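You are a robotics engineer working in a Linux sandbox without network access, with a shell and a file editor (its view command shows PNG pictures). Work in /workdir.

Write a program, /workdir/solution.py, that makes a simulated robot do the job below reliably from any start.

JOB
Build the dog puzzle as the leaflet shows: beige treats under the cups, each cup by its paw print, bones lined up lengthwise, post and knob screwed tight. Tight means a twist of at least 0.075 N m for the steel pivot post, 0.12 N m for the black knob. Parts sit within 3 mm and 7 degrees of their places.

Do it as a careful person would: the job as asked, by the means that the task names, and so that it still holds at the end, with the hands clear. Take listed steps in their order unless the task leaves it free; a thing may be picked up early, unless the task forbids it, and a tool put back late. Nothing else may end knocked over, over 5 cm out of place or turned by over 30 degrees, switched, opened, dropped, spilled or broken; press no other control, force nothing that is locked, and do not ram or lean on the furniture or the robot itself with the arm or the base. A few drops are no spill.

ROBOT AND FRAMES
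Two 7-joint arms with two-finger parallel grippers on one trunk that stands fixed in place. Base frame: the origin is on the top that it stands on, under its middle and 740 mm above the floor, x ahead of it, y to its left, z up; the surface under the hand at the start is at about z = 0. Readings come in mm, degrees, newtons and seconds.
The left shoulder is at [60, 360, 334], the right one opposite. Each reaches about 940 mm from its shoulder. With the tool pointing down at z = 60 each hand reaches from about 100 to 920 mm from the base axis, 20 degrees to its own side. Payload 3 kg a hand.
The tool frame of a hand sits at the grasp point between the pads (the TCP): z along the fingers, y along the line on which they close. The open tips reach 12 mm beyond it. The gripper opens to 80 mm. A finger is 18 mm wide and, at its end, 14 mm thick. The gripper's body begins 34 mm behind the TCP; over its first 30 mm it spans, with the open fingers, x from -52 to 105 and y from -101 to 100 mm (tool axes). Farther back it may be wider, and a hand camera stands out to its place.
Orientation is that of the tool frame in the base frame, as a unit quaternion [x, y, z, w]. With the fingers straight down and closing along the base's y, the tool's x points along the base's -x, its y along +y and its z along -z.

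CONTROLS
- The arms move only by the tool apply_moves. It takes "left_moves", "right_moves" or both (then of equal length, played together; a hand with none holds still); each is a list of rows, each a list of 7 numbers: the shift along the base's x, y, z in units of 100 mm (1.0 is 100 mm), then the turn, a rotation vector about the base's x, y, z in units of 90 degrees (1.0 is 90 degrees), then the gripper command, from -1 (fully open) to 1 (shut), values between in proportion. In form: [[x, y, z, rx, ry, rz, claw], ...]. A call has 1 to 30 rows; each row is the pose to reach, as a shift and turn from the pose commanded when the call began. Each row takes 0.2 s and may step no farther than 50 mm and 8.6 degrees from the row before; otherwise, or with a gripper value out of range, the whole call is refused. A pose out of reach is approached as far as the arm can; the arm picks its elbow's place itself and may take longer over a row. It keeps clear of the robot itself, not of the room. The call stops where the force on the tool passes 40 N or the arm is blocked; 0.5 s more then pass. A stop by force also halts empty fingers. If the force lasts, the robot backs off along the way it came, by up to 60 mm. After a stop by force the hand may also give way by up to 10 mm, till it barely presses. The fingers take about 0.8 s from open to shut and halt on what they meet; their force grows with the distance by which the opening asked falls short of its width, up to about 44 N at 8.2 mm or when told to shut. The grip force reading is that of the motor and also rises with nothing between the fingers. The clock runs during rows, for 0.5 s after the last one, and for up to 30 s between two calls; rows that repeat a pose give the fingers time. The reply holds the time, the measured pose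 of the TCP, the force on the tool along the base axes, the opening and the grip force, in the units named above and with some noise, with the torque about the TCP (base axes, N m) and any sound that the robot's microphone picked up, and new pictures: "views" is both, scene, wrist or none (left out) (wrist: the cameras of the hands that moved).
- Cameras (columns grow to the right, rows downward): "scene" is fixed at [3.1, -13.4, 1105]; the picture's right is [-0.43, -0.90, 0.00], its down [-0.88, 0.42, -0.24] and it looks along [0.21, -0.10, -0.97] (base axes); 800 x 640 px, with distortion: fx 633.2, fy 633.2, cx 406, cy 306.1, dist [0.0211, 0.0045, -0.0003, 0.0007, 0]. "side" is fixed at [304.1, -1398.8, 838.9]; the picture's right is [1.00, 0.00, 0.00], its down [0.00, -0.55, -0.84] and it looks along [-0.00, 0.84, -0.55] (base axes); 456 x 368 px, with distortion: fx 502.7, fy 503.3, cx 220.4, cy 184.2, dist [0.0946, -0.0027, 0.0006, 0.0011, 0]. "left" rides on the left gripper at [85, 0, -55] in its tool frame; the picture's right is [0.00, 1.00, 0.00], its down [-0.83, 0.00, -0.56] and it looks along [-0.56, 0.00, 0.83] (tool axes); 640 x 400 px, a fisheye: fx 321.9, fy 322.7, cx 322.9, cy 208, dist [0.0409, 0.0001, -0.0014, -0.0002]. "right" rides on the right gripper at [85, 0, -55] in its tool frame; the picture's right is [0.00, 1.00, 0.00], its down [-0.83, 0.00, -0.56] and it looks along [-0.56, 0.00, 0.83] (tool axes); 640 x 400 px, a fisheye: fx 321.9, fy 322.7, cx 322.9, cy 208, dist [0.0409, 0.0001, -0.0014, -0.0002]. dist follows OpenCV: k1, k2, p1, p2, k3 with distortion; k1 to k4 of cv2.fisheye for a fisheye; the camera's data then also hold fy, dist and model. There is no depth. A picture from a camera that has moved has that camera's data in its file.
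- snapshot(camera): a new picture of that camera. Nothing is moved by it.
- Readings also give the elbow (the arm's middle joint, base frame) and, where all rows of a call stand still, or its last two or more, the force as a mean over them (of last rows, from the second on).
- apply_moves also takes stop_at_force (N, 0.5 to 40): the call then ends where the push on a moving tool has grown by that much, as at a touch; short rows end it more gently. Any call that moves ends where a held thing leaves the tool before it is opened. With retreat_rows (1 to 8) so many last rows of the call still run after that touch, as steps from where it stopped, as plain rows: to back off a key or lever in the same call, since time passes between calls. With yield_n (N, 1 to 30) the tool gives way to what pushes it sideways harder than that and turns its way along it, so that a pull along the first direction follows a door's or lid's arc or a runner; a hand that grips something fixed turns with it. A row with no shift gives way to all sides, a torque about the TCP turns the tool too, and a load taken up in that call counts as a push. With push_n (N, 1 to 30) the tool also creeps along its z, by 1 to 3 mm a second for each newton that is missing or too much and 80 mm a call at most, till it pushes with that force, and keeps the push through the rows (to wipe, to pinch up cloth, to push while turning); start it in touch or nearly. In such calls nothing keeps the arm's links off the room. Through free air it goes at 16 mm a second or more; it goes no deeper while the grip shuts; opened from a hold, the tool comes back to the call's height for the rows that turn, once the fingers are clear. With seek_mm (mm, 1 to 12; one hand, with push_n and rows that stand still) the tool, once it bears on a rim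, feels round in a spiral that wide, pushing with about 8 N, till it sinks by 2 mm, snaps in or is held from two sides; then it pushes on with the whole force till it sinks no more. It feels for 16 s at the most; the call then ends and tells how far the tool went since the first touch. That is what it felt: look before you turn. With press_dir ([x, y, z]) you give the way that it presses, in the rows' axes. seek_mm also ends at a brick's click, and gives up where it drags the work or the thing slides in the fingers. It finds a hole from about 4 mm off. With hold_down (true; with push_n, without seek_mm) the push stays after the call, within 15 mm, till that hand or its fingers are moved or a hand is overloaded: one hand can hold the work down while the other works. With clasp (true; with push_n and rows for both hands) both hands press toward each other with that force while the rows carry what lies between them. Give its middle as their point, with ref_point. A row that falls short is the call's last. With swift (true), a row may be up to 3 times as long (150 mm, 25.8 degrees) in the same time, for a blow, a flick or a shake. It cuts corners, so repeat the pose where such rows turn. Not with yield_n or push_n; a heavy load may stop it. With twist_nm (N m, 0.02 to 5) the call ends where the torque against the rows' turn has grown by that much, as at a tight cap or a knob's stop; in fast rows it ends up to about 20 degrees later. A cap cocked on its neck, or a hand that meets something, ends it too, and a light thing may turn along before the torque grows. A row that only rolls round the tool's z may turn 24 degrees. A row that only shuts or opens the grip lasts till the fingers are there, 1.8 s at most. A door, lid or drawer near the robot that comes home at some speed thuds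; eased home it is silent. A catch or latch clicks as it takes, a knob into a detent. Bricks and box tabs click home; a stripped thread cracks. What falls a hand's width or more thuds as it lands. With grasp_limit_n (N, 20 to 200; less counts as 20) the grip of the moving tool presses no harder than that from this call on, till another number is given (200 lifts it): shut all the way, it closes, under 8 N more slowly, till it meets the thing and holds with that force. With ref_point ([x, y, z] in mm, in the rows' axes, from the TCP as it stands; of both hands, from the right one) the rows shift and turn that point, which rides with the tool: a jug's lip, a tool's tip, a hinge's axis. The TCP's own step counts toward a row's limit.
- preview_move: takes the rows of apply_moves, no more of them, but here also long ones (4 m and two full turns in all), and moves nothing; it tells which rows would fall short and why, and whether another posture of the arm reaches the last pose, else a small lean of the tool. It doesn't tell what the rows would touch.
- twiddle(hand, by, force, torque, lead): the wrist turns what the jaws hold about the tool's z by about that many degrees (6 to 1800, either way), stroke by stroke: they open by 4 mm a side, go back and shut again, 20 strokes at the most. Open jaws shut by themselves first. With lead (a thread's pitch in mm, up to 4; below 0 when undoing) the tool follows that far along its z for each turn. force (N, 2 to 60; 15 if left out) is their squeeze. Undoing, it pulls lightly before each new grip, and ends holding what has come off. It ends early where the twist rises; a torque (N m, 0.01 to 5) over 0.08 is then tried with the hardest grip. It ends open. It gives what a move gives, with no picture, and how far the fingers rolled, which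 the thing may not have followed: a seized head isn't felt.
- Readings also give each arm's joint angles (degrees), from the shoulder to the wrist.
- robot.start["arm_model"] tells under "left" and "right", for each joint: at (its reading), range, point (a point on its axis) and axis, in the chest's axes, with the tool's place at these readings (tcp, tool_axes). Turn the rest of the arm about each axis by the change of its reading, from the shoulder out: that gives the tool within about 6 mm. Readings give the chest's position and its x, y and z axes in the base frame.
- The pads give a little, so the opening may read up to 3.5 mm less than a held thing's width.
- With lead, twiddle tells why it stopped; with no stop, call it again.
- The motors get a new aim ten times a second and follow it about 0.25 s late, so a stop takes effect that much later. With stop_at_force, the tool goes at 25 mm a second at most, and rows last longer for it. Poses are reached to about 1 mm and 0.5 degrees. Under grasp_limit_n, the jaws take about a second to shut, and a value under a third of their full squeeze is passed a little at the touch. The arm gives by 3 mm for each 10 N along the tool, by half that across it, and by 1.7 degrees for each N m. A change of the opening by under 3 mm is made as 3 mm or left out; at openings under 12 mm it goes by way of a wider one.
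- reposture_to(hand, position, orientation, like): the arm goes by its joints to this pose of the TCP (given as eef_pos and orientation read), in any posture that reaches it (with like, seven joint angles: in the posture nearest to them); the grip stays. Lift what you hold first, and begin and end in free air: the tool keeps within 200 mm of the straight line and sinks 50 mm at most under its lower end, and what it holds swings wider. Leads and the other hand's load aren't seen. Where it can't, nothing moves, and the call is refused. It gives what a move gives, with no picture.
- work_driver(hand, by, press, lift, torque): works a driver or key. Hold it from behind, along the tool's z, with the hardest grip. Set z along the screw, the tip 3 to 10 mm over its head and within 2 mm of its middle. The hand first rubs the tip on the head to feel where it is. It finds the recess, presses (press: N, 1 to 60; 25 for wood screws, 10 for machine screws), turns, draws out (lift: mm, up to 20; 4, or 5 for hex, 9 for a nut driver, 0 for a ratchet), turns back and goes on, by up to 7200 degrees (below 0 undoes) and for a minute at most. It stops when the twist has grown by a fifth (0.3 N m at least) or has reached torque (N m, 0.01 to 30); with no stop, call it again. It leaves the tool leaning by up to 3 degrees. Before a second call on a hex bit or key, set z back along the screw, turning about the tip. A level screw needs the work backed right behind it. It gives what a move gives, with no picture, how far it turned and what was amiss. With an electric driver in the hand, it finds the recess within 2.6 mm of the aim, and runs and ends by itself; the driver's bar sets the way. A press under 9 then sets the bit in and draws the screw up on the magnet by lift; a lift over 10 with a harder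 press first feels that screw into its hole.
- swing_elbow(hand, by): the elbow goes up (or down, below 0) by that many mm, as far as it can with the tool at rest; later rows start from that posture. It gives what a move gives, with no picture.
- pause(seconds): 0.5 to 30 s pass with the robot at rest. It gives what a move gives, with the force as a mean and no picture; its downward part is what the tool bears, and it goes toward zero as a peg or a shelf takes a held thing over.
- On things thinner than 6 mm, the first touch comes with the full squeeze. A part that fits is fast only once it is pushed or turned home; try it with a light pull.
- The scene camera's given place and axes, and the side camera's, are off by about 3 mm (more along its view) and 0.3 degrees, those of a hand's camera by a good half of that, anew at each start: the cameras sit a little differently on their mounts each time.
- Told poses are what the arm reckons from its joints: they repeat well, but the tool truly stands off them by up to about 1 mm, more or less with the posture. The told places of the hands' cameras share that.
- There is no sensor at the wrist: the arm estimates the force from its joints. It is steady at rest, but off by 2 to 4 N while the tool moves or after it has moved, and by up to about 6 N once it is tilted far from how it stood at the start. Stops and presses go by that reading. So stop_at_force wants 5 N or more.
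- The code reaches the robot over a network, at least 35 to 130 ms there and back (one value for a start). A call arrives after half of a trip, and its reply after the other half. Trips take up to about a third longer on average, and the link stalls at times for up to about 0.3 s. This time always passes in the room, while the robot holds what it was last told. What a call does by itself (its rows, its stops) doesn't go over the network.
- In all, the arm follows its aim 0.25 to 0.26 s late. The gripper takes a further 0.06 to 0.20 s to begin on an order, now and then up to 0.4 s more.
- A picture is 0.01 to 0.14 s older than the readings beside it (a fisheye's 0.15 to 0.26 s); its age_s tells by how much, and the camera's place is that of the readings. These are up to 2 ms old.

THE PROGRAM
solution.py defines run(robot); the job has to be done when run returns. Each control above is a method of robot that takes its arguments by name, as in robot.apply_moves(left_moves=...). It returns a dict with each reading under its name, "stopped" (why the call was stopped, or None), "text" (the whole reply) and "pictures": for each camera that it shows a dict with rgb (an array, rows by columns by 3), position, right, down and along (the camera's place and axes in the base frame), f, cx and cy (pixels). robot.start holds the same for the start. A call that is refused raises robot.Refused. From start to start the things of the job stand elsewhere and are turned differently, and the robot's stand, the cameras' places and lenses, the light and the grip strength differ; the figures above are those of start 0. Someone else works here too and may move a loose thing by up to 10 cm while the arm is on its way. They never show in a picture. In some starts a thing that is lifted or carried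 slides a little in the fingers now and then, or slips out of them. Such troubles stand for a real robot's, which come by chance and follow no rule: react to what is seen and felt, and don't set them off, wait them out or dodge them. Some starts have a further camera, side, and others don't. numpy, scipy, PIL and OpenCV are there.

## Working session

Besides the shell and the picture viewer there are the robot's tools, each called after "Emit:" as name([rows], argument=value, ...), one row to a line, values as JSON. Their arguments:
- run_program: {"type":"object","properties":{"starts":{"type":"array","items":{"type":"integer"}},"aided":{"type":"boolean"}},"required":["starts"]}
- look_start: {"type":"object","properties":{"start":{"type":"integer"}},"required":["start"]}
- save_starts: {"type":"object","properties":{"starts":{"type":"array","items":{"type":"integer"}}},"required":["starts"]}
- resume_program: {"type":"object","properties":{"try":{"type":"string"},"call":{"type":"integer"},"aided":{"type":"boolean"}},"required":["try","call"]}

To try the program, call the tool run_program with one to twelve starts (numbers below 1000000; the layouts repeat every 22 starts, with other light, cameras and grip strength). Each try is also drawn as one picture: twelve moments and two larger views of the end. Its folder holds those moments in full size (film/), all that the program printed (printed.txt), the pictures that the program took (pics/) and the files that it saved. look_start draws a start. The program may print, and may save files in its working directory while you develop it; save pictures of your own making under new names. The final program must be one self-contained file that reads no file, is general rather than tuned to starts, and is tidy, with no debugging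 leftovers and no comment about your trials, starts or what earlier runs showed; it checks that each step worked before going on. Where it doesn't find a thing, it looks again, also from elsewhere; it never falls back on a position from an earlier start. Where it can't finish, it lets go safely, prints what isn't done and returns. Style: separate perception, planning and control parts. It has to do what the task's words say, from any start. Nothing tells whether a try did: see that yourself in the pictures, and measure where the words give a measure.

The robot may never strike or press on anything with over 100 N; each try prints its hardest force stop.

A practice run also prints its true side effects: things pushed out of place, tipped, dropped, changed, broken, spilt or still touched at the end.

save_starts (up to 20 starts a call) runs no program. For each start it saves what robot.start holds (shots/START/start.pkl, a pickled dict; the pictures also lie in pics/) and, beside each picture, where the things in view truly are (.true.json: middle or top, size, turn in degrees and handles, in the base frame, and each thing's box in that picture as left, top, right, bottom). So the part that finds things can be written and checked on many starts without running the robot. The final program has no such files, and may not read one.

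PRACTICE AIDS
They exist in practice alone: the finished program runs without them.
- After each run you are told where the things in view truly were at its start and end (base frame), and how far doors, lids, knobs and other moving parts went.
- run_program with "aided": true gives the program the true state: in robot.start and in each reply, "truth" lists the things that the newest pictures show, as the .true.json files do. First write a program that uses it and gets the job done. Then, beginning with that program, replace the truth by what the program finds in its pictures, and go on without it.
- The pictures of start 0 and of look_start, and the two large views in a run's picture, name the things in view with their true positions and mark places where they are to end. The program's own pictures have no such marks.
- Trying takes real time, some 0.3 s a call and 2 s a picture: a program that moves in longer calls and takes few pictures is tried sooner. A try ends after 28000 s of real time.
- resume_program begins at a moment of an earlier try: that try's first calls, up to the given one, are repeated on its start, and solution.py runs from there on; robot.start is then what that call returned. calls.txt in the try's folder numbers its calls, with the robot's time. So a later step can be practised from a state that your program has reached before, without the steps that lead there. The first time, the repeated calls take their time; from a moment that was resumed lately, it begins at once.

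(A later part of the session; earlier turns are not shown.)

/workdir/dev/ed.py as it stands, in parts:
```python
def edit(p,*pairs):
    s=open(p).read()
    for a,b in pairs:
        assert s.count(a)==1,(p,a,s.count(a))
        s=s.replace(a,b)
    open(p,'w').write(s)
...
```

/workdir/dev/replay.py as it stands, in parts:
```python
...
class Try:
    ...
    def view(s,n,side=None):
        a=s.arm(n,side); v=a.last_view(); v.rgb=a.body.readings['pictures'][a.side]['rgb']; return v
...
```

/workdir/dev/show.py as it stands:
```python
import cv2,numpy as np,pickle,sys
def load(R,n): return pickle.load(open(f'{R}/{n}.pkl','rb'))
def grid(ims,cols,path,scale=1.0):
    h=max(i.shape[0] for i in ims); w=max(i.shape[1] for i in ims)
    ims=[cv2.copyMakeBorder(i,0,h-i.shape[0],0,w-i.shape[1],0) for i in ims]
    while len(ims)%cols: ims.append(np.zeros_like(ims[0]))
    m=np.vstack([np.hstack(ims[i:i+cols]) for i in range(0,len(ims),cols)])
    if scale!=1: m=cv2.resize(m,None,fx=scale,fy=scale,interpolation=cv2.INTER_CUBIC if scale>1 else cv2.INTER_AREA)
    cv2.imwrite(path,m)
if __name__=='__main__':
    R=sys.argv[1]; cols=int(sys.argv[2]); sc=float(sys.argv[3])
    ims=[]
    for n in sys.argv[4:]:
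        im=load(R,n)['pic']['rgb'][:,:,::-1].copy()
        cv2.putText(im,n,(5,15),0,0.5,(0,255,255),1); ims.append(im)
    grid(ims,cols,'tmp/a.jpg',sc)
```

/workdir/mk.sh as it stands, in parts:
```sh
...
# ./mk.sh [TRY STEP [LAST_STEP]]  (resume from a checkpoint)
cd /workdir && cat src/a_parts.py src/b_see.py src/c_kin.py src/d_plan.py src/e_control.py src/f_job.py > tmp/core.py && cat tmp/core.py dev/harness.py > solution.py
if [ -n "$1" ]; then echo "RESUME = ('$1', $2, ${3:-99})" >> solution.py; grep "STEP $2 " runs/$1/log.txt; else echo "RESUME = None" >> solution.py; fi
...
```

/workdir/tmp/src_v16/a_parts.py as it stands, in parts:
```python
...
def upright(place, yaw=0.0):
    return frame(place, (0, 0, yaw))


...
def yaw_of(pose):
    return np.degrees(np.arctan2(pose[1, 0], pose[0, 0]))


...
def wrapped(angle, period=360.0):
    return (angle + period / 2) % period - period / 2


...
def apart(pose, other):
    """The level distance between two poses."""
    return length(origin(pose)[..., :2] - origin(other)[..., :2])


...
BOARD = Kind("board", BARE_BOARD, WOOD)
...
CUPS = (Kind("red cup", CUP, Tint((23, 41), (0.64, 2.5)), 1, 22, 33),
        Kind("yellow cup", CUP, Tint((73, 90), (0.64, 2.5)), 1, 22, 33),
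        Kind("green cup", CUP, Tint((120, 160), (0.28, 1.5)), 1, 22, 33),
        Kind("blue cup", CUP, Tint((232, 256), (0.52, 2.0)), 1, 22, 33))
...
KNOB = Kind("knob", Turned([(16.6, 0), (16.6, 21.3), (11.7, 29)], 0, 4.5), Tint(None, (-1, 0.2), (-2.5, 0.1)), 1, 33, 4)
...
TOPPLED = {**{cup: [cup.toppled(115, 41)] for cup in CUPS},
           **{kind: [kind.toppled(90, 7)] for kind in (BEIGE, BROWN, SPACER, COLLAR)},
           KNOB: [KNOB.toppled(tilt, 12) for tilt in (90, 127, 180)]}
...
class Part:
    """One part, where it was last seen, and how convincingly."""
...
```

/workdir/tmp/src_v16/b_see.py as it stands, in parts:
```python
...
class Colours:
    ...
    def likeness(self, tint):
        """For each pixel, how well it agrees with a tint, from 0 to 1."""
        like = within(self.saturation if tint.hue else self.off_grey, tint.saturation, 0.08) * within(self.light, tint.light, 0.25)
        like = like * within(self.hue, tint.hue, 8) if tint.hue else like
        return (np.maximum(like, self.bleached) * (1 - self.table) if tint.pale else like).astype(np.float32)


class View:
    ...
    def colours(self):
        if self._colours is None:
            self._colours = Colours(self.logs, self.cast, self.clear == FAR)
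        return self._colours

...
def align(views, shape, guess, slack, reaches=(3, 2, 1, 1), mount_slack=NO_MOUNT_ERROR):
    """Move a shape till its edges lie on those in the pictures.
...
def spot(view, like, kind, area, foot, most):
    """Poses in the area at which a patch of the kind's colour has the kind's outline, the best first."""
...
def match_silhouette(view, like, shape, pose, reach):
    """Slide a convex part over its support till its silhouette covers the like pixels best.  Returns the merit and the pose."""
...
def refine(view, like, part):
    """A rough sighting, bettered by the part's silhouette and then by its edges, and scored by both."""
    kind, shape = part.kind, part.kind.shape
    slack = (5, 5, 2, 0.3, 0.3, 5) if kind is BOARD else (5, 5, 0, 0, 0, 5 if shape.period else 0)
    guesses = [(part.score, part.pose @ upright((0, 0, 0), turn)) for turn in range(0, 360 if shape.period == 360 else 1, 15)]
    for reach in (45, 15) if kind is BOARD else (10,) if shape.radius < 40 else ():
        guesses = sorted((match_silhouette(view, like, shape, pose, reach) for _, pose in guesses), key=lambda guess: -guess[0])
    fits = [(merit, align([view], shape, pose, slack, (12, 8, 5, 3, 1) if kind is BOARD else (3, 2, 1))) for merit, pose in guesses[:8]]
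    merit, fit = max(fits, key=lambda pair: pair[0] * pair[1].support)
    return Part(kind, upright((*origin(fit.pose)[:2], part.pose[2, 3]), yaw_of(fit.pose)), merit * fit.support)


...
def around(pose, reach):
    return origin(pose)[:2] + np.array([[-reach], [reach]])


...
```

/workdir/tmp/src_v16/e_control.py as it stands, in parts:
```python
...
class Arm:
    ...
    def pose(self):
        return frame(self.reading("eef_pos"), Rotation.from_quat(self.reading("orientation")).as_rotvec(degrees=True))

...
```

```bash
cd /workdir; cat > tmp/q2.py <<'EOF'
import sys; sys.path.insert(0,'dev')
from replay import *
def dbg(R,n,true):
    T=Try(R); v=T.view(n); kind=true.kind; shape=kind.shape
    like=v.colours.likeness(kind.tint)
    sp=spot(v,like,kind,around(true.pose,40),0,5)
    print('---',n,'spots',[(round(float(apart(p.pose,true.pose))),round(wrapped(yaw_of(p.pose)-yaw_of(true.pose))),round(float(p.score),2)) for p in sp])
    part=sp[0]
    for reach in (10,20):
        g=[match_silhouette(v,like,shape,part.pose@upright((0,0,0),t),reach) for t in range(0,360,15)]
        g.sort(key=lambda x:-x[0])
        out=[]
        for m,p in g[:14]:
            f=align([v],shape,p,(5,5,0,0,0,5),(3,2,1))
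            out.append('%.2f/%.2f(%d,%d)'%(m,f.support,apart(p,true.pose),wrapped(yaw_of(p)-yaw_of(true.pose))))
        print(reach,' '.join(out))
k=Part(TOPPLED[KNOB][0],upright((397.4,-17.3,0),-120))
for n in (342,348,365,373): dbg('071_start8',n,k)
c=Part(TOPPLED[CUPS[0]][0],upright((398.1,90,0),-82))
for n in (107,112): dbg('068_start5',n,c)
EOF
python3 tmp/q2.py
```

```text
--- 342 spots [(18, 171, 0.63), (68, 120, 0.38), (4, 86, 0.57), (60, 41, 0.26), (70, -65, 0.25)]
10 0.65/0.65(7,171) 0.65/0.40(5,156) 0.65/0.44(6,66) 0.64/0.60(7,-174) 0.64/0.34(6,50) 0.63/0.35(3,140) 0.63/0.35(7,-144) 0.62/0.35(3,-24) 0.62/0.40(7,-69) 0.62/0.42(7,-129) 0.62/0.23(3,-39) 0.61/0.30(4,-54) 0.61/0.46(7,-159) 0.61/0.24(4,36)
20 0.65/0.65(7,171) 0.65/0.40(5,156) 0.65/0.44(6,66) 0.64/0.33(1,-24) 0.64/0.60(7,-174) 0.64/0.34(6,50) 0.63/0.35(3,140) 0.63/0.30(2,-39) 0.63/0.35(7,-144) 0.63/0.81(1,-9) 0.62/0.40(7,-69) 0.62/0.42(7,-129) 0.61/0.30(4,-54) 0.61/0.46(7,-159)
--- 348 spots [(18, -179, 0.66), (68, 121, 0.36), (6, 88, 0.56), (59, -152, 0.23)]
10 0.64/0.34(7,60) 0.62/0.34(6,45) 0.62/0.53(7,166) 0.62/0.63(8,-179) 0.62/0.33(7,-59) 0.62/0.35(8,-74) 0.61/0.42(8,75) 0.61/0.43(6,150) 0.60/0.47(7,-134) 0.60/0.25(5,30) 0.60/0.42(8,-119) 0.60/0.54(7,-164) 0.59/0.28(6,-44) 0.59/0.40(7,-149)
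20 0.64/0.34(7,60) 0.62/0.34(6,45) 0.62/0.53(7,166) 0.62/0.63(8,-179) 0.62/0.33(7,-59) 0.62/0.35(8,-74) 0.61/0.42(8,75) 0.61/0.43(6,150) 0.60/0.47(7,-134) 0.60/0.25(5,30) 0.60/0.42(8,-119) 0.60/0.54(7,-164) 0.59/0.79(1,0) 0.59/0.28(6,-44)
--- 365 spots [(17, -177, 0.63), (68, 120, 0.4), (5, 85, 0.52), (71, -60, 0.24), (61, 30, 0.23)]
10 0.63/0.52(8,168) 0.62/0.41(5,62) 0.61/0.42(6,152) 0.60/0.35(7,-147) 0.60/0.61(8,-177) 0.60/0.29(5,47) 0.59/0.39(7,-132) 0.59/0.24(4,32) 0.59/0.48(8,-162) 0.59/0.34(2,17) 0.58/0.45(7,-117) 0.58/0.35(6,-57) 0.57/0.80(2,-12) 0.57/0.35(6,-72)
20 0.63/0.52(8,168) 0.62/0.41(5,62) 0.61/0.42(6,152) 0.60/0.35(7,-147) 0.60/0.61(8,-177) 0.60/0.29(5,47) 0.59/0.39(7,-132) 0.59/0.24(4,32) 0.59/0.48(8,-162) 0.59/0.34(2,17) 0.59/0.79(1,-12) 0.58/0.31(1,-27) 0.58/0.45(7,-117) 0.58/0.35(6,-57)
--- 373 spots [(16, 177, 0.66), (68, 120, 0.35), (61, -150, 0.25), (71, -60, 0.22)]
10 0.67/0.33(7,56) 0.66/0.37(7,-63) 0.65/0.35(7,-78) 0.65/0.41(7,71) 0.65/0.24(6,41) 0.64/0.54(7,162) 0.64/0.46(7,-123) 0.64/0.34(7,-138) 0.64/0.63(8,177) 0.63/0.39(7,117) 0.63/0.43(7,-153) 0.63/0.22(5,27) 0.63/0.57(8,-168) 0.62/0.32(5,146)
20 0.67/0.33(7,56) 0.66/0.37(7,-63) 0.65/0.35(7,-78) 0.65/0.41(7,71) 0.65/0.24(6,41) 0.64/0.54(7,162) 0.64/0.46(7,-123) 0.64/0.34(7,-138) 0.64/0.63(8,177) 0.63/0.39(7,117) 0.63/0.43(7,-153) 0.63/0.22(5,27) 0.63/0.57(8,-168) 0.62/0.32(5,146)
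--- 107 spots [(23, -37, 0.76), (15, 16, 0.47)]
10 0.75/0.20(16,-142) 0.74/0.39(18,143) 0.74/0.32(17,158) 0.74/0.35(16,-157) 0.73/0.31(18,173) 0.73/0.48(18,-172) 0.72/0.22(18,-127) 0.71/0.24(18,128) 0.67/0.29(5,8) 0.66/0.28(5,-7) 0.65/0.14(17,-112) 0.63/0.16(16,113) 0.63/0.29(6,23) 0.62/0.28(6,-22)
20 0.80/0.81(0,-7) 0.80/0.70(0,8) 0.75/0.20(16,-142) 0.75/0.30(17,143) 0.74/0.32(17,158) 0.74/0.35(16,-157) 0.73/0.31(18,173) 0.73/0.48(18,-172) 0.72/0.22(18,-127) 0.71/0.24(18,128) 0.66/0.26(4,23) 0.65/0.26(2,-22) 0.65/0.14(17,-112) 0.63/0.16(16,113)
--- 112 spots [(15, -31, 0.72), (25, 6, 0.4)]
10 0.81/0.30(8,-46) 0.80/0.45(10,58) 0.80/0.21(11,74) 0.79/0.50(8,-31) 0.78/0.62(10,44) 0.76/0.54(6,-16) 0.75/0.48(8,29) 0.75/0.25(9,-61) 0.74/0.57(5,-1) 0.74/0.67(6,14) 0.73/0.26(21,-166) 0.73/0.25(22,179) 0.73/0.27(20,-151) 0.72/0.24(21,164)
20 0.81/0.30(8,-46) 0.80/0.58(11,58) 0.80/0.21(11,74) 0.79/0.50(8,-31) 0.78/0.62(10,44) 0.76/0.54(6,-16) 0.75/0.48(8,29) 0.75/0.25(9,-61) 0.74/0.57(5,-1) 0.74/0.67(6,14) 0.73/0.26(21,-166) 0.73/0.25(22,179) 0.73/0.27(20,-151) 0.72/0.24(21,164)
```

```bash
cd /workdir; cat > tmp/e30.py <<'EOF'
import sys; sys.path.insert(0,'dev')
from ed import edit
edit('src/b_see.py',
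("""    for reach in (45, 15) if kind is BOARD else (10,) if shape.radius < 40 else ():
""","""    for reach in (45, 15) if kind is BOARD else (20, 6) if kind.standing else (10,) if shape.radius < 40 else ():
"""))
EOF
python3 tmp/e30.py; ./mk.sh; time python3 tmp/q.py
```

```text
2245 tmp/core.py
340 true 0.83*0.83=0.68 d0.1 [(90, 0, 0, 0.67), (127, 2, -176, 0.44), (0, 6, 120, 0.3)]
342 true 0.76*0.83=0.63 d0.6 [(90, 1, -1, 0.62), (127, 6, 175, 0.39), (0, 9, 120, 0.32)]
345 true 0.92*0.70=0.65 d0.4 [(90, 0, -4, 0.61), (127, 1, -1, 0.43), (0, 3, 120, 0.31)]
348 true 0.75*0.79=0.59 d0.7 [(90, 1, -1, 0.59), (127, 6, 172, 0.42), (0, 9, 120, 0.33)]
353 true 0.94*0.66=0.62 d1.0 [(90, 1, 0, 0.62), (127, 2, -11, 0.39), (0, 2, 120, 0.31)]
355 true 0.78*0.83=0.65 d0.5 [(90, 0, -2, 0.66), (0, 9, 120, 0.36), (127, 6, 174, 0.34)]
357 true 0.96*0.63=0.61 d0.9 [(90, 1, -5, 0.63), (127, 2, -6, 0.44), (0, 2, 120, 0.35)]
359 true 0.77*0.86=0.66 d0.7 [(90, 1, -1, 0.64), (127, 7, 174, 0.4), (0, 9, 120, 0.38)]
363 true 0.86*0.58=0.50 d0.3 [(90, 0, 0, 0.51), (127, 3, 93, 0.41), (0, 2, 120, 0.36)]
365 true 0.70*0.78=0.55 d0.4 [(90, 0, -2, 0.58), (127, 6, -176, 0.43), (0, 9, 120, 0.27)]
368 true 0.86*0.75=0.65 d0.6 [(90, 1, -2, 0.62), (127, 1, 0, 0.44), (0, 3, 120, 0.34)]
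371 true 0.90*0.81=0.73 d0.7 [(90, 1, -2, 0.74), (127, 1, -4, 0.41), (0, 1, 120, 0.29)]
373 true 0.72*0.81=0.59 d0.6 [(90, 1, 0, 0.59), (127, 6, 172, 0.44), (0, 9, 120, 0.34)]
376 true 0.91*0.66=0.60 d0.6 [(90, 1, -1, 0.66), (127, 1, 0, 0.55), (0, 3, 120, 0.34)]
379 true 0.75*0.81=0.61 d0.6 [(90, 1, -1, 0.61), (127, 6, -176, 0.39), (0, 9, 120, 0.34)]
80 true 0.00*0.00=0.00 d6.0 []
85 true 0.39*0.31=0.12 d3.3 [(115, 12, -20, 0.82)]
87 true 0.58*0.44=0.25 d5.1 [(115, 11, -20, 0.67), (0, 15, 82, 0.29)]
89 true 0.42*0.27=0.11 d4.2 [(115, 11, -21, 0.8)]
91 true 0.30*0.37=0.11 d7.2 [(115, 8, -62, 0.56)]
94 true -0.13*0.09=-0.01 d5.4 []
96 true 0.00*0.00=0.00 d6.4 []
101 true 0.92*0.73=0.67 d0.9 [(115, 1, 0, 0.67)]
103 true 0.90*0.78=0.71 d0.0 [(115, 0, 0, 0.7), (0, 6, 82, 0.28)]
107 true 0.85*0.81=0.69 d0.7 [(115, 1, 0, 0.67), (115, 3, 0, 0.35)]
112 true 0.87*0.71=0.62 d1.5 [(115, 1, 4, 0.64), (115, 10, 48, 0.57)]
real	0m24.852s
user	0m25.238s
sys	0m0.384s
```

```bash
cd /workdir; cat src/d_plan.py
```

```text
PITCHES = (0, -8, 8, -16, 16, -24, 24, -31, 29, -38, -45)
FULL_OPENING = 80.0
HOVER = 75.0            # of the hand over its work, when it looks
CLUTTER = 40.0          # a travelling hand keeps clear of this height everywhere, for loose parts may have been moved
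PAST_TABLE = np.array([(0, -40), (15, 80)])     # how far the arms may go past the table's edges, where the walls are
AWKWARD = 100.0         # the cost of a posture with the wrist turned over, which is the last resort
PARKED = {"left": tool_pose((400, 330, 600)), "right": tool_pose((400, -330, 600))}


class Obstacles:
    """What a hand and its arm must keep clear of while the other arm is parked."""

    def __init__(self, world, arms, ignoring=()):
        parts = [part for part in world.parts() if not any(
            part.kind is other.kind and apart(part.pose, other.pose) < 15 for other in ignoring)]
        self.shoulders = shoulders = [arm.kinematics.shoulder for arm in arms]
        things = np.vstack([world.leaflet, *(part.skin for part in parts)])
        self.points = np.vstack([robot_stand(shoulders), things])
        tall, (middles, radii) = things[things[:, 2] > 70][::7], stand_balls(shoulders)
        self.fixed = np.vstack([tall, middles]), np.r_[np.full(len(tall), 10), radii]
        self.parked = {arm: other.kinematics.balls(other.parked_posture) for arm, other in zip(arms, arms[::-1])}
        self.walls = world.table + PAST_TABLE

    def from_walls(self, points):
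        return np.minimum(points[..., :2] - self.walls[0], self.walls[1] - points[..., :2]).min(-1)

    def room(self, tools, opening, load=None, station=None, floor=0.0):
        """The least gap round the hand, and round a load (a part, placed in tool axes), at each of these poses.

        At a station, what lies lower than the finger tips doesn't count against the fingers,
        and what stands on its axis (the post, under a part that goes over it) not at all.
        """
        boxes, points = hand_boxes(opening), self.points
        if station is not None:
            points = points[length(points[:, :2] - origin(station.pose)[:2]) > 8]
        spread = np.vstack([corners(box) * (1, side, 1) for box in boxes[0 if station is None else 2:] for side in (1, -1)])
        if load is not None:
            spread = np.vstack([spread, load.skin])
        gaps = []
        for tool in tools:
            near = points[abs(points - carry(tool, (0, 0, -60))).max(1) < 170]
            gap = box_gaps(carry(inverse(tool), near), boxes)
            if station is not None:
                gap[near[:, 2] < tool[2, 3] - tip_drop(pitch_of(tool)) - 0.5, :2] = np.inf
            if load is not None:
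                gap = np.c_[gap, box_gaps(carry(inverse(tool @ load.pose), near), load.kind.shape.box[None])]
            outer = carry(tool, spread)
            gaps.append(min(gap.min(initial=60), outer[:, 2].min() - floor, self.from_walls(outer).min()))
        return np.array(gaps)

    def arm_room(self, arm, postures):
        """For each posture, the least gap between the arm and the other arm or the room."""
        middles, radii = arm.kinematics.balls(postures)
        lower = Kinematics.LOWER_ARM
        gaps = [(np.minimum(self.from_walls(middles), middles[..., 2] - 45) - radii)[:, lower].min(1)]
        for link, (others, other_radii) in ((lower, self.fixed), (slice(None), self.parked[arm])):
            distances = length(middles[:, link, None] - np.expand_dims(others, -3))
            gaps.append((distances - radii[link, None] - other_radii).min((1, 2)))
        return np.min(gaps, 0)


def shortage(value, wanted, least):
    """A cost that grows from 0 at the wanted value to 10 at the least one, and forbids what is below."""
    return np.where(value < least, np.inf, 10 * np.clip((wanted - value) / (wanted - least), 0, 1) ** 2)


@dataclass(frozen=True)
class Grip:
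    """How the hand takes a part.  The closing fingers bring it to their middle and square it up."""
    width: float            # between the pads
    pitch: float
    offset: float = 0.0     # of the TCP from the part's middle, along the pads
    side: float = 0.0       # and across them
    skew: float = 0.0
    tip: float = 0.0        # the change of pitch on the way, which stands a toppled part up
    higher: float = 0.0     # than the finger tips usually are on this part
    wall: bool = False      # whether it holds only the wall of a bone's pocket, with one finger inside

    @property
    def closed(self):
        return self if self.wall else Grip(self.width, self.pitch + self.tip, 0 if self.tip else self.offset, higher=self.higher)

    @property
    def cost(self):
        if self.wall:
            return 50
        askew = abs(self.side) + abs(wrapped(self.skew, 90)) + abs(wrapped(self.skew, 180)) / 9 + self.higher
        return min(abs(self.offset), 6) + askew / 2 + bool(self.tip) * abs(90 - abs(self.tip))

    def settled(self, kind, hold):
        """Where a part ends up between the pads once they have closed on it and squared it up."""
        if self.wall:
            return hold
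        axis, across = unit(hold[:3, 2] * (1, 0, 1)), (0, 1, 0)
        middle = carry(hold, (kind.tip_height + 12) * UP) * (1, 0, 1)
        pose = frame(middle - (kind.tip_height + 12) * axis)
        pose[:3, :3] = np.stack([np.cross(across, axis), across, axis], 1)
        return pose @ upright((0, 0, 0), 90 * np.round(yaw_of(inverse(pose) @ hold) / 90))


def toppled_grips(kind):
    """The grips that stand a toppled part up, and those that shift it as it lies: by its flanks, a cup's rim, or any way across."""
    shape, width = kind.shape, kind.grip_width
    turns = [*itertools.product((29, 16, 0), (-45, -50, -55, -65)), *itertools.product((-45, -31), (26, 38))]
    grips = [Grip(width, start, shape.handle, skew=180 * (end > start), tip=end - start)
             for start, end in turns if body_drop(end) < shape.held_at + 3]
    for pitch, side, way in itertools.product((0, -16, 16, -31, 29, -45), (0, -4, 4), (0, 1)):
        grips.append(Grip(width, pitch, shape.handle, side, 180 * way))
        for along, tips in ((8, 14), (2, BOARD_TOP + 2)) if shape.solid is CUP else ():
            rim = carry(shape.inner, along * UP)[0]
            grips.append(Grip(2 * CUP.radius, pitch, rim, side, 180 * way, higher=tips - kind.tip_height))
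    skews = np.arange(0, shape.period, 22.5) if shape.solid is not CUP else ()
    for skew, along, pitch in itertools.product(skews, (0, -6.5, 6.5), (0, -20, 20)):
        turn = upright((0, 0, 0), skew)
        across = shape.outline @ turn[:2, 1]
        grips.append(Grip(np.ptp(across), pitch, *carry(turn, (along, across.min() + np.ptp(across) / 2, 0))[:2], skew))
    return grips


def wall_grips():
    """The grips on the wall of a bone's pocket, for a bone that has no room at its sides."""
    grips = []
    for (bearing, width), pitch, way in itertools.product(WALL_WIDTHS.items(), (*PITCHES[:-2], 18), (-1, 1)):
        place = carry(upright((*POCKETS[1], 0), bearing), (WALL_INSIDE + width / 2, -way * pitch / 10, 0))
        grips.append(Grip(width, pitch, *place[:2], bearing + 90 * way, wall=True))
    return grips


def pressing_grips(kind):
    """Ways to hold the shut fingers just over a part's top."""
    shape = kind.shape
    top = shape.skin[shape.skin[:, 2] > shape.height - 1].mean(0)
    places, skews = top[:2] + np.vstack([(0, 0), circle(6, 4)]), np.arange(0, shape.period or 1, 30)
    return [Grip(0, pitch, *place, skew, higher=shape.height + 4 - kind.tip_height)
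            for pitch, place, skew in itertools.product((0, -16, 16), places, skews)]


def list_grips(kind, rough=False):
    """The grips for a kind of part.  Rough ones will do where it is only shifted on the table."""
    width = kind.grip_width
    if kind.standing:
        return toppled_grips(kind) if rough else []
    grips = [Grip(width, pitch) for pitch in PITCHES]
    if kind.shape.period and rough:
        grips += [Grip(LOBE_WIDTH, pitch, offset) for pitch in (*PITCHES, -52, -59) for offset in (-LOBE, LOBE)]
        grips += [Grip(width, pitch, skew=skew) for pitch in PITCHES for skew in (-22, 22)]
        grips += wall_grips() if kind.shape is TREAT_BONE else []
    elif not kind.shape.period and kind is not POST:
        side = (FULL_OPENING - 2 * kind.shape.radius) / 2 - 3.5
        grips += [Grip(width, pitch, offset, way * side) for pitch in (13, 20, 25, 29) for offset, way in ((-6, 0), (-9, -1), (-9, 1))]
    return grips


@dataclass
class Stance:
    """A pose of the tool at its work, and the arm's posture over it."""
    cost: float
    tool: np.ndarray
    posture: np.ndarray


@dataclass
class Station:
    """Where a part is to be taken or set down, told by the part's pose there."""
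    kind: Kind
    pose: np.ndarray
    gap: float = 7.0        # between the part and each open finger

    def opening(self, grip):
        wide = not grip.wall and not self.kind.standing and (grip.side or grip.skew)
        return grip.width and (FULL_OPENING if wide else grip.width + 2 * self.gap)

    def tools(self, grip):
        """The poses in which the tool can hold the part here."""
        yaws = np.arange(0, 360, self.kind.shape.period or (5 if grip.offset else 15))
        aside = np.exp(1j * np.radians(yaws)) * complex(grip.offset, grip.side)
        tips = WALL_TIP_HEIGHT if grip.wall else self.kind.tip_height + grip.higher
        height = max(tips + tip_drop(grip.pitch), body_drop(grip.pitch) + 6)
        places = lifted(np.c_[aside.real, aside.imag], height)
        return self.pose @ tool_poses(places, yaws + grip.skew, grip.pitch)

    def stances(self, arm, grip, obstacles):
        """The stances that the arm can take here with this grip, the cheapest first."""
        tools, kinematics = self.tools(grip), arm.kinematics
        load = carry(inverse(tools[0]) @ self.pose, self.kind.shape.skin)
        if box_gaps(load, hand_boxes(self.opening(grip))[0 if grip.skew and not grip.wall else 2:]).min() < 3:
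            return []
        cramps = 2 * shortage(obstacles.room(tools, self.opening(grip), station=self), 15, 2.5)
        tools, cramps = tools[cramps < np.inf], cramps[cramps < np.inf]
        if not len(tools):
            return []
        near_base = min(length(origin(self.pose)[:2] - shoulder[:2]) for shoulder in obstacles.shoulders) < 330
        branches = BRANCHES if near_base else BRANCHES[:1]
        goals = np.tile(tools, (len(branches), 1, 1))
        low = kinematics.solve(goals, np.repeat(branches, len(tools), 0))
        high = kinematics.follow(low, raised(goals, HOVER))
        costs = np.tile(cramps, len(branches)) + abs(low[:, 2]) / 14 + (abs(high[:, 4]) > 110) * AWKWARD + shortage(np.minimum(
            kinematics.leeway(low, goals), kinematics.leeway(high, raised(goals, HOVER))), 15, 3)
        open_ = costs < np.inf
        if open_.any():
            costs[open_] += shortage(np.minimum(*(obstacles.arm_room(arm, part[open_]) for part in (low, high))), 25, 2)
        best = costs.reshape(len(branches), -1).argmin(0) * len(tools) + np.arange(len(tools))
        return sorted((Stance(costs[k], goals[k], high[k]) for k in best if costs[k] < np.inf), key=lambda stance: stance.cost)


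@dataclass
class Transfer:
    """A way for one arm to bring a part from one station to another."""
    cost: float
    arm: "Arm"
    grip: Grip
    pick: Stance
    place: Stance


def list_transfers(arms, source, target, obstacles, grips):
    """Yields the transfers between two stations that reach and obstacles allow, the cheapest first."""
    lean_cost = 0.8 if source.kind in (POST, KNOB) else 0.25
    choices = [(lean_cost * abs(grip.pitch) + grip.cost + 2 * arm.parked, arm, grip)
               for arm in arms for grip in grips]
    waiting = []
    for base, arm, grip in sorted(choices, key=lambda choice: choice[0]):
        while waiting and waiting[0].cost <= base:
            yield waiting.pop(0)
        picks = source.stances(arm, grip, obstacles)
        places = target.stances(arm, grip.closed, obstacles) if picks else []
        for pick in picks if places else []:
            ends = [Transfer(base + pick.cost + place.cost + travel_cost(arm.joints, pick.posture, place.posture),
                             arm, grip, pick, place) for place in places]
            waiting += sorted(ends, key=lambda transfer: transfer.cost)[::3 if len(ends) > 4 else 1][:3]
        waiting.sort(key=lambda transfer: transfer.cost)
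    yield from waiting


def travel_cost(*postures):
    return abs(np.diff(postures, axis=0)).max(1).sum() / 80


def screwing_cost(posture):
    """Screwing wants the last joint in the middle of its range, and the elbow neither folded up nor swung aside."""
    return abs(posture[6] + 45) / 12 + max(posture[3] - 155, 0) * 1.5 + abs(posture[2]) / 10


def retreats(arm, posture, shoulders):
    """Postures on the way from this one up and into the open: (the distance gone, the postures passed)."""
    kinematics = arm.kinematics
    tool = kinematics.chain(posture[None])[0][0]
    from_base = min(((origin(tool) - shoulder) * (1, 1, 0) for shoulder in shoulders), key=length)
    to_middle = np.array([380, np.clip(tool[1, 3], -150, 150), tool[2, 3]]) - origin(tool)
    way_out = unit(from_base if length(from_base) < 280 else to_middle)
    yield 0, []
    for rise, pull in ((50, 0), (40, 70), (110, 0), (100, 130), (60, 200), (200, 100)):
        goal = shifted(tool, rise * UP + pull * way_out)[None]
        via = kinematics.follow(posture[None], goal, 12)
        if kinematics.leeway(via, goal)[0] > 1:
            yield rise + pull, [via[0]]
    for back, unfold in ((5, 12), (12, 25), (0, 35), (25, 15)):
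        via = posture - (0, back, 0, unfold, 0, 0, 0)
        if via[3] > 40:
            yield 30 + length(origin(kinematics.chain(via[None])[0][0]) - origin(tool)), [via]


def plan_route(arm, start, goal, obstacles, opening, load=None, detour=0):
    """Postures to pass, each along a straight line in the joints, from one posture to another.  None if no way is clear.

    With a detour, the way leaves and nears its ends from at least that far off.
    """
    def gaps(postures):
        tools = arm.kinematics.chain(postures)[0]
        return np.c_[obstacles.room(tools, opening, load, floor=CLUTTER), obstacles.arm_room(arm, postures)]

    def clear(one, other):
        key = one.tobytes(), other.tobytes()
        if key not in known:
            postures = np.linspace(one, other, 3 + int(length((other - one) * (1, 1, 1, 1, 0.5, 0.5, 0.25)) / 2.5))
            nearness = np.stack([np.exp(-abs(postures - end).max(1, keepdims=True) / 40) for end in (start, goal)])
            wanted = np.maximum(usual - (nearness * lacks[:, None]).max(0), np.minimum(at_ends.min(0), 4) - 2)
            known[key] = all((gaps(postures[k::4]) > wanted[k::4]).all() for k in range(3, -1, -1) if k < len(postures))
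        return known[key]

    known, usual, at_ends = {}, np.array([25, 8]), gaps(np.array([start, goal]))
    lacks = np.maximum(usual + 3 - at_ends, 0) * 1.3
    detours = itertools.product(*([way for way in retreats(arm, end, obstacles.shoulders) if way[0] >= detour] for end in (start, goal)))
    for (_, outward), (_, inward) in sorted(detours, key=lambda pair: pair[0][0] + pair[1][0]):
        route = [start, *outward, *inward, goal]
        if all(clear(one, other) for one, other in zip(route, route[1:])):
            return route[1:]
    return None


def gentle_legs(kinematics, start, end):
    """A straight move of the joints, cut into legs on which the tool neither strays nor sags much."""
    places = origin(kinematics.chain(np.linspace(start, end, 9))[0])
    stray = length(places - np.linspace(places[0], places[-1], 9)).max()
    if stray < 110 and min(places[0, 2], places[-1, 2]) - places[:, 2].min() < 25:
        return [end]
    middle = (start + end) / 2
    return gentle_legs(kinematics, start, middle) + gentle_legs(kinematics, middle, end)


@dataclass
class Errand:
    """The next thing to do: take this part to this station."""
    part: Part
    transfer: Transfer
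    station: Station
    staging: bool = False       # whether it is only set down there, to be taken anew
    quarry: Part = None         # a treat at that station, to be slid out from there under the cup that is taken
    path: list = None           # the cup's poses for that
    dragging: bool = False      # whether the part is only drawn over the table, under the shut fingers


def scoops(place, outward):
    """Ways for a cup to get over a treat beside an arm's base: the cup's poses, and the side to which it can slide on.

    Where the rim has no room behind the treat, the cup comes in askew and its low side draws the treat off the base.
    """
    yield [upright(place + out * outward + z * UP) for out, z in ((12, 24), (6.5, 20), (6.5, 2.5))], outward
    for along in (np.cross(UP, outward), np.cross(outward, UP)):
        yield [frame(place + out * outward + ahead * along + z * UP, 20 * np.cross(along, UP))
               for out, ahead, z in ((22, -14, 30), (14, -14, 24), (14, -14, 14), (14, 14, 13), (14, 14, 10))], along


def passable(arm, stance, tools, opening, obstacles):
    """Whether a hand can go from its stance through these poses nearby."""
    postures = arm.kinematics.follow(np.tile(stance.posture, (len(tools), 1)), tools)
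    return arm.kinematics.leeway(postures, tools).min() > 4 and obstacles.room(tools, opening).min() > 2.5


def escapes(part, obstacles):
    """Level shifts that bring a part into more room, the best first.  A toppled part goes lengthwise, so as not to roll."""
    def gap(shift):
        return -shape.depth(near[:, :2] - shift).max(initial=-40)

    shape, near = part.kind.shape, carry(inverse(part.pose), obstacles.points)
    near = near[(near[:, 2] > 1) & (near[:, 2] < shape.height + 5) & (length(near) < shape.radius + 90)]
    shifts = [shift for shift in circle(45, 24) if (abs(shift[1]) < 25 or not part.kind.standing)
              and min(gap(share * shift) for share in np.linspace(0.15, 1, 6)) > min(gap(0), 2) - 1]
    return [part.pose[:3, :2] @ shift for shift in sorted(shifts, key=gap, reverse=True)]


class Planner:
    """Chooses which part is taken next, by which arm, and how."""

    def __init__(self, world, arms):
        self.world, self.arms = world, arms
        self.failed = []        # the arms and tool poses that have been tried in vain

    def obstacles(self, *ignoring):
        return Obstacles(self.world, self.arms, ignoring)

    def from_bases(self, pose):
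        """The level offset of a pose from the nearer arm's base."""
        return min(((origin(pose) - arm.kinematics.shoulder) * (1, 1, 0) for arm in self.arms), key=length)

    def way_out(self, part):
        """The level shift that frees a part from under the overhang of an arm's base, so that it can be lifted."""
        offsets = [self.from_bases(frame(point)) for point in carry(part.pose, lifted(part.kind.shape.outline, 0))]
        nearest = min(offsets, key=length)
        return unit(nearest) * max(0, OVERHANG - length(nearest))

    @staticmethod
    def among(tried, arm, tool):
        return any(owner is arm and max(map(length, motion(other, tool))) < 9 for owner, other in tried)

    def workable(self, source, target, grips, budget, ignoring=(), patience=30, suits=bool):
        """The best transfer within a budget that suits, has clear ways and hasn't failed before, or None."""
        with_part, without_part, tried = self.obstacles(), self.obstacles(source, *ignoring), list(self.failed)
        for transfer in list_transfers(self.arms, source, target, without_part, grips):
            arm, pick, place = transfer.arm, transfer.pick, transfer.place
            if transfer.cost > budget:
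                break
            if self.among(tried, arm, pick.tool) or self.among(tried, arm, place.tool) or not suits(transfer):
                continue
            load = Part(source.kind, transfer.grip.settled(source.kind, inverse(pick.tool) @ source.pose))
            if not plan_route(arm, arm.joints, pick.posture, with_part, max(arm.width, source.opening(transfer.grip))):
                tried.append((arm, pick.tool))
            elif plan_route(arm, pick.posture, place.posture, without_part, transfer.grip.width, load):
                return transfer
            patience -= 1
            if not patience:
                break
        return None

    def errand(self, parts, target):
        """The way to get one of these parts to the target or, failing that, to where it is easier to take."""
        parts = sorted(parts, key=lambda part: (-min(230, length(self.from_bases(part.pose))), apart(part.pose, target.pose)))
        ways = [*itertools.product((AWKWARD, np.inf), (self.direct, self.raked, self.staged)), (np.inf, self.dragged)]
        for (budget, way), part in itertools.product(ways, parts):
            errand = way(part, target, budget)
            if errand:
                return errand
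        raise Unreachable(f"no arm can take the {target.kind.name} where it lies")

    def direct(self, part, target, budget):
        transfer = self.workable(Station(part.kind, part.pose), target, list_grips(part.kind), budget)
        return transfer and Errand(part, transfer, target)

    def handy(self, kind, pose, target, obstacles):
        """Whether a part that lay here could well be brought to the target."""
        transfers = list_transfers(self.arms, Station(kind, pose), target, obstacles, list_grips(kind)[:len(PITCHES)])
        return any(transfer.cost < 40 for transfer in itertools.islice(transfers, 1))

    def staged(self, part, target, budget):
        """Set the part down on the way, for another grip or the other arm."""
        source, obstacles = Station(part.kind, part.pose), self.obstacles(part)
        grips = [grip for grip in list_grips(part.kind, True)
                 if any(stance.cost < budget for arm in self.arms for stance in source.stances(arm, grip, obstacles))]
        righting = [grip for grip in grips if grip.tip]
        for kind, usable in ((target.kind, righting), (part.kind, [grip for grip in grips if not grip.tip])):
            for station in self.free_stations(Part(kind, part.pose), obstacles)[:60:3] if usable and kind is not POST else []:
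                if self.handy(target.kind, station.pose, target, obstacles):
                    transfer = self.workable(source, station, usable, budget, patience=5)
                    if transfer:
                        return Errand(part, transfer, station, staging=True)
        return None

    def free_stations(self, part, obstacles):
        """Free places on the table where one arm can set a part down for either arm to take up, the handiest first."""
        shape, board = part.kind.shape, self.world.board.pose
        spots = lattice(np.arange(170, 520, 25), board[1, 3] + np.arange(-550, 451, 25))
        low = obstacles.points[obstacles.points[:, 2] < 110, :2]
        stations = []
        for spot, yaw in itertools.product(spots, (0, 45, 90, 135) if shape.period else (0,)):
            pose = upright((*spot, 0), yaw)
            outline = carry(pose, lifted(np.vstack([shape.outline[::6], (0, 0)]), 0))[:, :2]
            gap = length(low[abs(low - spot).max(1) < shape.radius + 45, None] - outline).min(initial=45)
            if gap > 22:
                strain = sum(((length(spot - arm.kinematics.shoulder[:2]) - 520) / 120) ** 2 for arm in self.arms)
                stations.append((strain + (45 - gap) / 5 + apart(pose, part.pose) / 300, Station(part.kind, pose, 5.0)))
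        return [station for _, station in sorted(stations, key=lambda pair: pair[0])]

    def raked(self, part, target, budget):
        """Slide a treat out of a nook under a cup, which the hand can hold from higher up and farther off."""
        cups = [cup for kind in CUPS for cup in self.world.best(kind) if cup.kind is kind and part.kind.shape is TREAT]
        cups.sort(key=lambda cup: -min(300, length(self.from_bases(cup.pose))))
        grips = [Grip(CUPS[0].grip_width, pitch, offset) for pitch in (0, 16, 24, 30, 36) for offset in (0, -7)]
        obstacles = self.obstacles(part)

        def clear_path(transfer):
            for path in paths:
                tools = np.array(stepped(path[0], [*path, raised(path[-1], HOVER)], 12, 90)) @ inverse(path[0]) @ transfer.place.tool
                if passable(transfer.arm, transfer.place, tools, transfer.grip.width, obstacles):
                    return path
            return None

        for way, side in scoops(origin(part.pose), unit(self.from_bases(part.pose))) if cups else []:
            paths = self.slides(way, side, obstacles)
            for cup in cups if paths else []:
                station = Station(cup.kind, way[0], 0.0)
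                transfer = self.workable(Station(cup.kind, cup.pose), station, grips, budget, [part], 10, clear_path)
                if transfer:
                    return Errand(cup, transfer, station, quarry=part, path=clear_path(transfer))
        return None

    def slides(self, way, side, obstacles):
        """The paths on which a cup can slide on from the end of a way into the open, the best first."""
        low, found = obstacles.points[obstacles.points[:, 2] < 25, :2], []
        for slide in np.vstack([lifted(circle(reach, 18), 0) for reach in (30, 45, 60, 90, 130)]):
            path = [*way, shifted(way[-1], slide)]
            gaps = length(low[:, None] - origin(np.array(stepped(way[0], path, 8, 90)))[:, :2]).min(0) - CUP.radius
            before, after = (length(self.from_bases(pose)) for pose in path[-2:])
            if gaps.min() > 2 and unit(slide) @ side > -0.2 and after - before > 0.4 * length(slide):
                found.append((max(200 - after, 0) + max(25 - gaps[-1], 0) + length(slide) / 5, path))
        return [path for _, path in sorted(found, key=lambda pair: pair[0])]

    def dragged(self, part, target, budget):
        """Draw a part that leaves the fingers no room at its sides out into the open, by pressing on its top."""
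        source, obstacles = Station(part.kind, part.pose), self.obstacles(part)
        choices = [(stance.cost + grip.cost + abs(grip.pitch), arm, grip, stance) for arm in self.arms
                   for grip in pressing_grips(part.kind) for stance in source.stances(arm, grip, obstacles)
                   if stance.cost < budget and target.kind is not POST and not self.among(self.failed, arm, stance.tool)]
        choices.sort(key=lambda choice: choice[0])
        for shift, (cost, arm, grip, pick) in itertools.product(escapes(part, obstacles)[:6], choices[:25]):
            end = shifted(pick.tool, shift)
            if (passable(arm, pick, np.array(stepped(pick.tool, [end, raised(end, HOVER)], 12, 90)), 0, obstacles)
                    and plan_route(arm, arm.joints, pick.posture, self.obstacles(), arm.width)):
                return Errand(part, Transfer(cost, arm, grip, pick, pick), Station(part.kind, shifted(part.pose, shift)), dragging=True)
        return None

    def stance(self, arms, station, grip, load=None, extra=lambda stance: 0):
        """The best arm and stance at a station that there is a way to."""
        obstacles = self.obstacles(station)
        choices = [(stance.cost + extra(stance) + 2 * arm.parked + travel_cost(arm.joints, stance.posture), arm, stance)
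                   for arm in arms for stance in station.stances(arm, grip, obstacles) if not self.among(self.failed, arm, stance.tool)]
        for _, arm, stance in sorted(choices, key=lambda choice: choice[0])[:12]:
            if plan_route(arm, arm.joints, stance.posture, obstacles, arm.width, load):
                return arm, stance
        raise Setback(f"no hand can get to the place of the {station.kind.name}")

    def lookouts(self, spot, height):
        """Yields arms and stances for looking down at a spot on the table from this height, the handiest first."""
        found, obstacles = [], self.obstacles()
        for arm, (aside, pitch) in itertools.product(self.arms, ((0, -15), (110, 0))):
            yaws = np.arange(0, 360, 30.0)
            tools = tool_poses(lifted(spot + circle(aside, len(yaws)), height), yaws, pitch)
            postures = arm.kinematics.solve(tools)
            costs = (shortage(arm.kinematics.leeway(postures, tools), 20, 8) + shortage(obstacles.arm_room(arm, postures), 40, 12)
                     + shortage(obstacles.room(tools, FULL_OPENING), 50, 25) + aside / 30 + 4 * arm.parked)
            found += [(arm, Stance(cost + travel_cost(arm.joints, posture), tool, posture))
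                      for cost, tool, posture in zip(costs, tools, postures) if cost < np.inf]
        for arm, stance in sorted(found, key=lambda pair: pair[1].cost)[:5]:
            if plan_route(arm, arm.joints, stance.posture, obstacles, arm.width):
                yield arm, stance
```

```bash
cd /workdir; cat src/e_control.py
```

```text
# =============================================================================
# Control
# =============================================================================


class Setback(Exception):
    """A step didn't work; it may be tried again."""


class Declined(Setback):
    """The robot refused a call; nothing has moved."""


class Dropped(Setback):
    """The part left the fingers."""


class Displaced(Setback):
    """The puzzle isn't where it was."""


class Unreachable(Setback):
    """No way is found to take a part."""


def slipped(stopped):
    return "left the tool" in (stopped or "")


class Body:
    """The robot as a whole: its last readings, its two arms, and the calls that move them."""

    def __init__(self, robot):
        self.robot, self.readings = robot, robot.start
        self.arms = [Arm(self, side) for side in ("left", "right")]

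    def call(self, control, **arguments):
        try:
            self.readings = getattr(self.robot, control)(**arguments)
        except self.robot.Refused as refusal:
            raise Declined(f"{control} was refused: {refusal}") from refusal
        return self.readings

    def play(self, ways, look=False, **guards):
        """Run the arms through these poses, a row to each.  Returns why that was stopped, or None."""
        count = max(map(len, ways.values()))
        ways = {arm: way + way[-1:] * (count - len(way) + 2 * look) for arm, way in ways.items()}
        while True:
            size = min(arm.rows_in_reach(way) for arm, way in ways.items())
            final = size == len(next(iter(ways.values())))
            moves = {arm.side + "_moves": arm.rows(way[:size]) for arm, way in ways.items()}
            stopped = self.call("apply_moves", **moves, **guards, views="wrist" if look and final else "none")["stopped"]
            short = [arm for arm, way in ways.items() if not arm.arrived(way[size - 1], stopped or "push_n" in guards)]
            if slipped(stopped):
                raise Dropped("the part slipped out of the fingers")
            if short and not stopped and "push_n" not in guards:
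                stopped = "the arm fell short"
            if stopped or final:
                return stopped
            ways = {arm: way[size:] for arm, way in ways.items()}

    def view(self, picture, mount=NO_MOUNT_ERROR, cast=None, riding=None):
        """A picture as a view, with the robot itself ruled out."""
        view = View(picture, mount, cast)
        view.cover_balls(*stand_balls([arm.kinematics.shoulder for arm in self.arms]))
        view.cover(POLE_BRACKET)
        for arm in self.arms:
            view.cover(BASE_PLATE + arm.kinematics.shoulder * (1, 1, 0))
            (middles,), radii = arm.kinematics.balls(arm.joints)
            links = Kinematics.UPPER_ARM if arm is riding else slice(None)
            view.cover_balls(middles[links], radii[links])
            boxes = hand_boxes(arm.width)
            slices = [np.array([(-23, y, -50), (23, y + 34, -36)]) for y in np.arange(-102, 102, 34)]
            boxes = [*boxes[:2], *(boxes[:2] * (1, -1, 1)), *(slices if arm is riding else boxes[2:])]
            for box in boxes:
                view.cover(carry(arm.pose, corners(box)))
        return view


class Arm:
    """One arm with its hand and its camera."""

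    def __init__(self, body, side):
        self.body, self.side = body, side
        self.kinematics = Kinematics(body.readings, side)
        self.parked_posture = self.kinematics.solve(PARKED[side][None])[0]
        self.aim = self.pose
        self.opening = FULL_OPENING
        self.mount, self.cast = NO_MOUNT_ERROR, None

    def reading(self, name):
        return self.body.readings[f"{self.side}_{name}"]

    @property
    def pose(self):
        return frame(self.reading("eef_pos"), Rotation.from_quat(self.reading("orientation")).as_rotvec(degrees=True))

    @property
    def joints(self):
        return np.array(self.reading("joint angles"), float)

    @property
    def width(self):
        return self.reading("gripper_width")

    @property
    def parked(self):
        return length(origin(self.aim) - origin(PARKED[self.side])) < 30

    def rows(self, way):
        claw = 1 - 2 * self.opening / FULL_OPENING
        return [np.r_[shift / 100, turn / 90, claw].tolist() for shift, turn in (motion(self.aim, pose) for pose in way)]

    def rows_in_reach(self, way):
        """How many of these poses fit into one call."""
        turns = [length(motion(self.aim, pose)[1]) for pose in way[:30]]
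        return next((k for k, turn in enumerate(turns) if turn > 165), len(turns))

    def arrived(self, aim, interrupted):
        """Keep track of the commanded pose, which the rows count from, and tell whether the tool got there."""
        there = max(map(length, motion(aim, self.pose))) < 4
        self.aim = between(aim, self.pose, 0.4) if there and not interrupted else self.pose
        return there

    def way(self, poses, step=45.0):
        """The rows for a path, which rests for one row at each sharp corner."""
        way, before = [], self.aim
        for pose, after in zip(poses, [*poses[1:], poses[-1]]):
            way += stepped(before, [pose], step, 8.0)
            come, go = origin(pose) - origin(before), origin(after) - origin(pose)
            if min(length(come), length(go)) > 3 and unit(come) @ unit(go) < 0.5:
                way.append(pose)
            before = pose
        return way

    def go(self, *poses, step=45.0, look=False):
        """Move through free air; with look, return the view from there."""
        stopped = self.body.play({self: self.way(poses, step)}, look)
        if stopped:
            raise Setback(f"the {self.side} arm was stopped: {stopped}")
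        return self.last_view() if look else None

    def feel(self, *poses, step=2.5, force=6.0, look=False):
        """Move slowly and stop at a touch.  Returns whether the tool was held up."""
        return bool(self.body.play({self: self.way(poses, step)}, look, stop_at_force=force))

    def seek(self, reach, force):
        """Press down and feel round for a hole.  Returns whether one was found."""
        return bool(self.body.play({self: [self.aim] * 3}, push_n=force, seek_mm=reach, press_dir=[0, 0, -1]))

    def set_fingers(self, opening, force=None):
        """Open or shut the fingers.  A jolt halts them on their way, so they are told once more after one."""
        self.opening = opening
        for _ in range(2):
            if not self.body.play({self: [self.aim] * 2}, **({"grasp_limit_n": force} if force else {})):
                return

    def last_view(self):
        view = self.body.view(self.body.readings["pictures"][self.side], self.mount, self.cast, self)
        self.cast = view.cast = view.find_cast() if self.cast is None else self.cast
        return view

    def look(self):
        self.body.play({self: [self.aim]}, look=True)
        return self.last_view()

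    def leeway_at(self, pose):
        """The room left to the joints if the tool went straight to this pose."""
        return self.kinematics.leeway(self.kinematics.follow(self.joints[None], pose[None]), pose[None])[0]

    def can_reach(self, *poses):
        """Whether the robot's own preview finds the way through these poses in reach."""
        return "fall short" not in self.body.robot.preview_move(**{self.side + "_moves": self.rows(poses)})["text"]

    def swing(self, route, goal):
        """Move by the joints through these postures; the last one stands for the goal."""
        legs = [leg for start, end in zip([self.joints, *route], route) for leg in gentle_legs(self.kinematics, start, end)]
        for posture, pose in zip(legs, [*self.kinematics.chain(np.array(legs))[0][:-1], goal]):
            try:
                stopped = self.body.call("reposture_to", hand=self.side, position=origin(pose).tolist(), like=posture.tolist(),
                                         orientation=Rotation.from_matrix(pose[:3, :3]).as_quat().tolist())["stopped"]
            except Declined:
                self.steer(posture, pose)
                continue
            if not self.arrived(pose, stopped) or stopped:
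                raise (Dropped if slipped(stopped) else Setback)(f"the {self.side} arm was stopped: {stopped}")

    def steer(self, posture, goal):
        """Lead the tool by rows along the track of a move of the joints, if the elbow will then go the same way."""
        track = [*self.kinematics.chain(np.linspace(self.joints, posture, 7)[1:-1])[0], goal]
        joints = self.joints[None]
        for tool in track:
            joints = self.kinematics.follow(joints, tool[None])
        note("steer", posture - self.joints, joints[0] - posture)
        if abs(joints - posture).max() > 12 or not self.can_reach(*track):
            raise Declined(f"the {self.side} arm can't take that posture")
        self.go(*track, step=25)
        note("steered", self.joints - posture)

    def twiddle(self, by, torque):
        """Screw what is between the fingers downward.  Returns whether it came tight, and how far the fingers turned."""
        reply = self.body.call("twiddle", hand=self.side, by=by, force=20, torque=torque, lead=THREAD_PITCH)
        self.aim, self.opening = self.pose, self.width
        return "rose to the torque" in (reply["stopped"] or "") + reply["text"], reply["fingers rolled"]
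```

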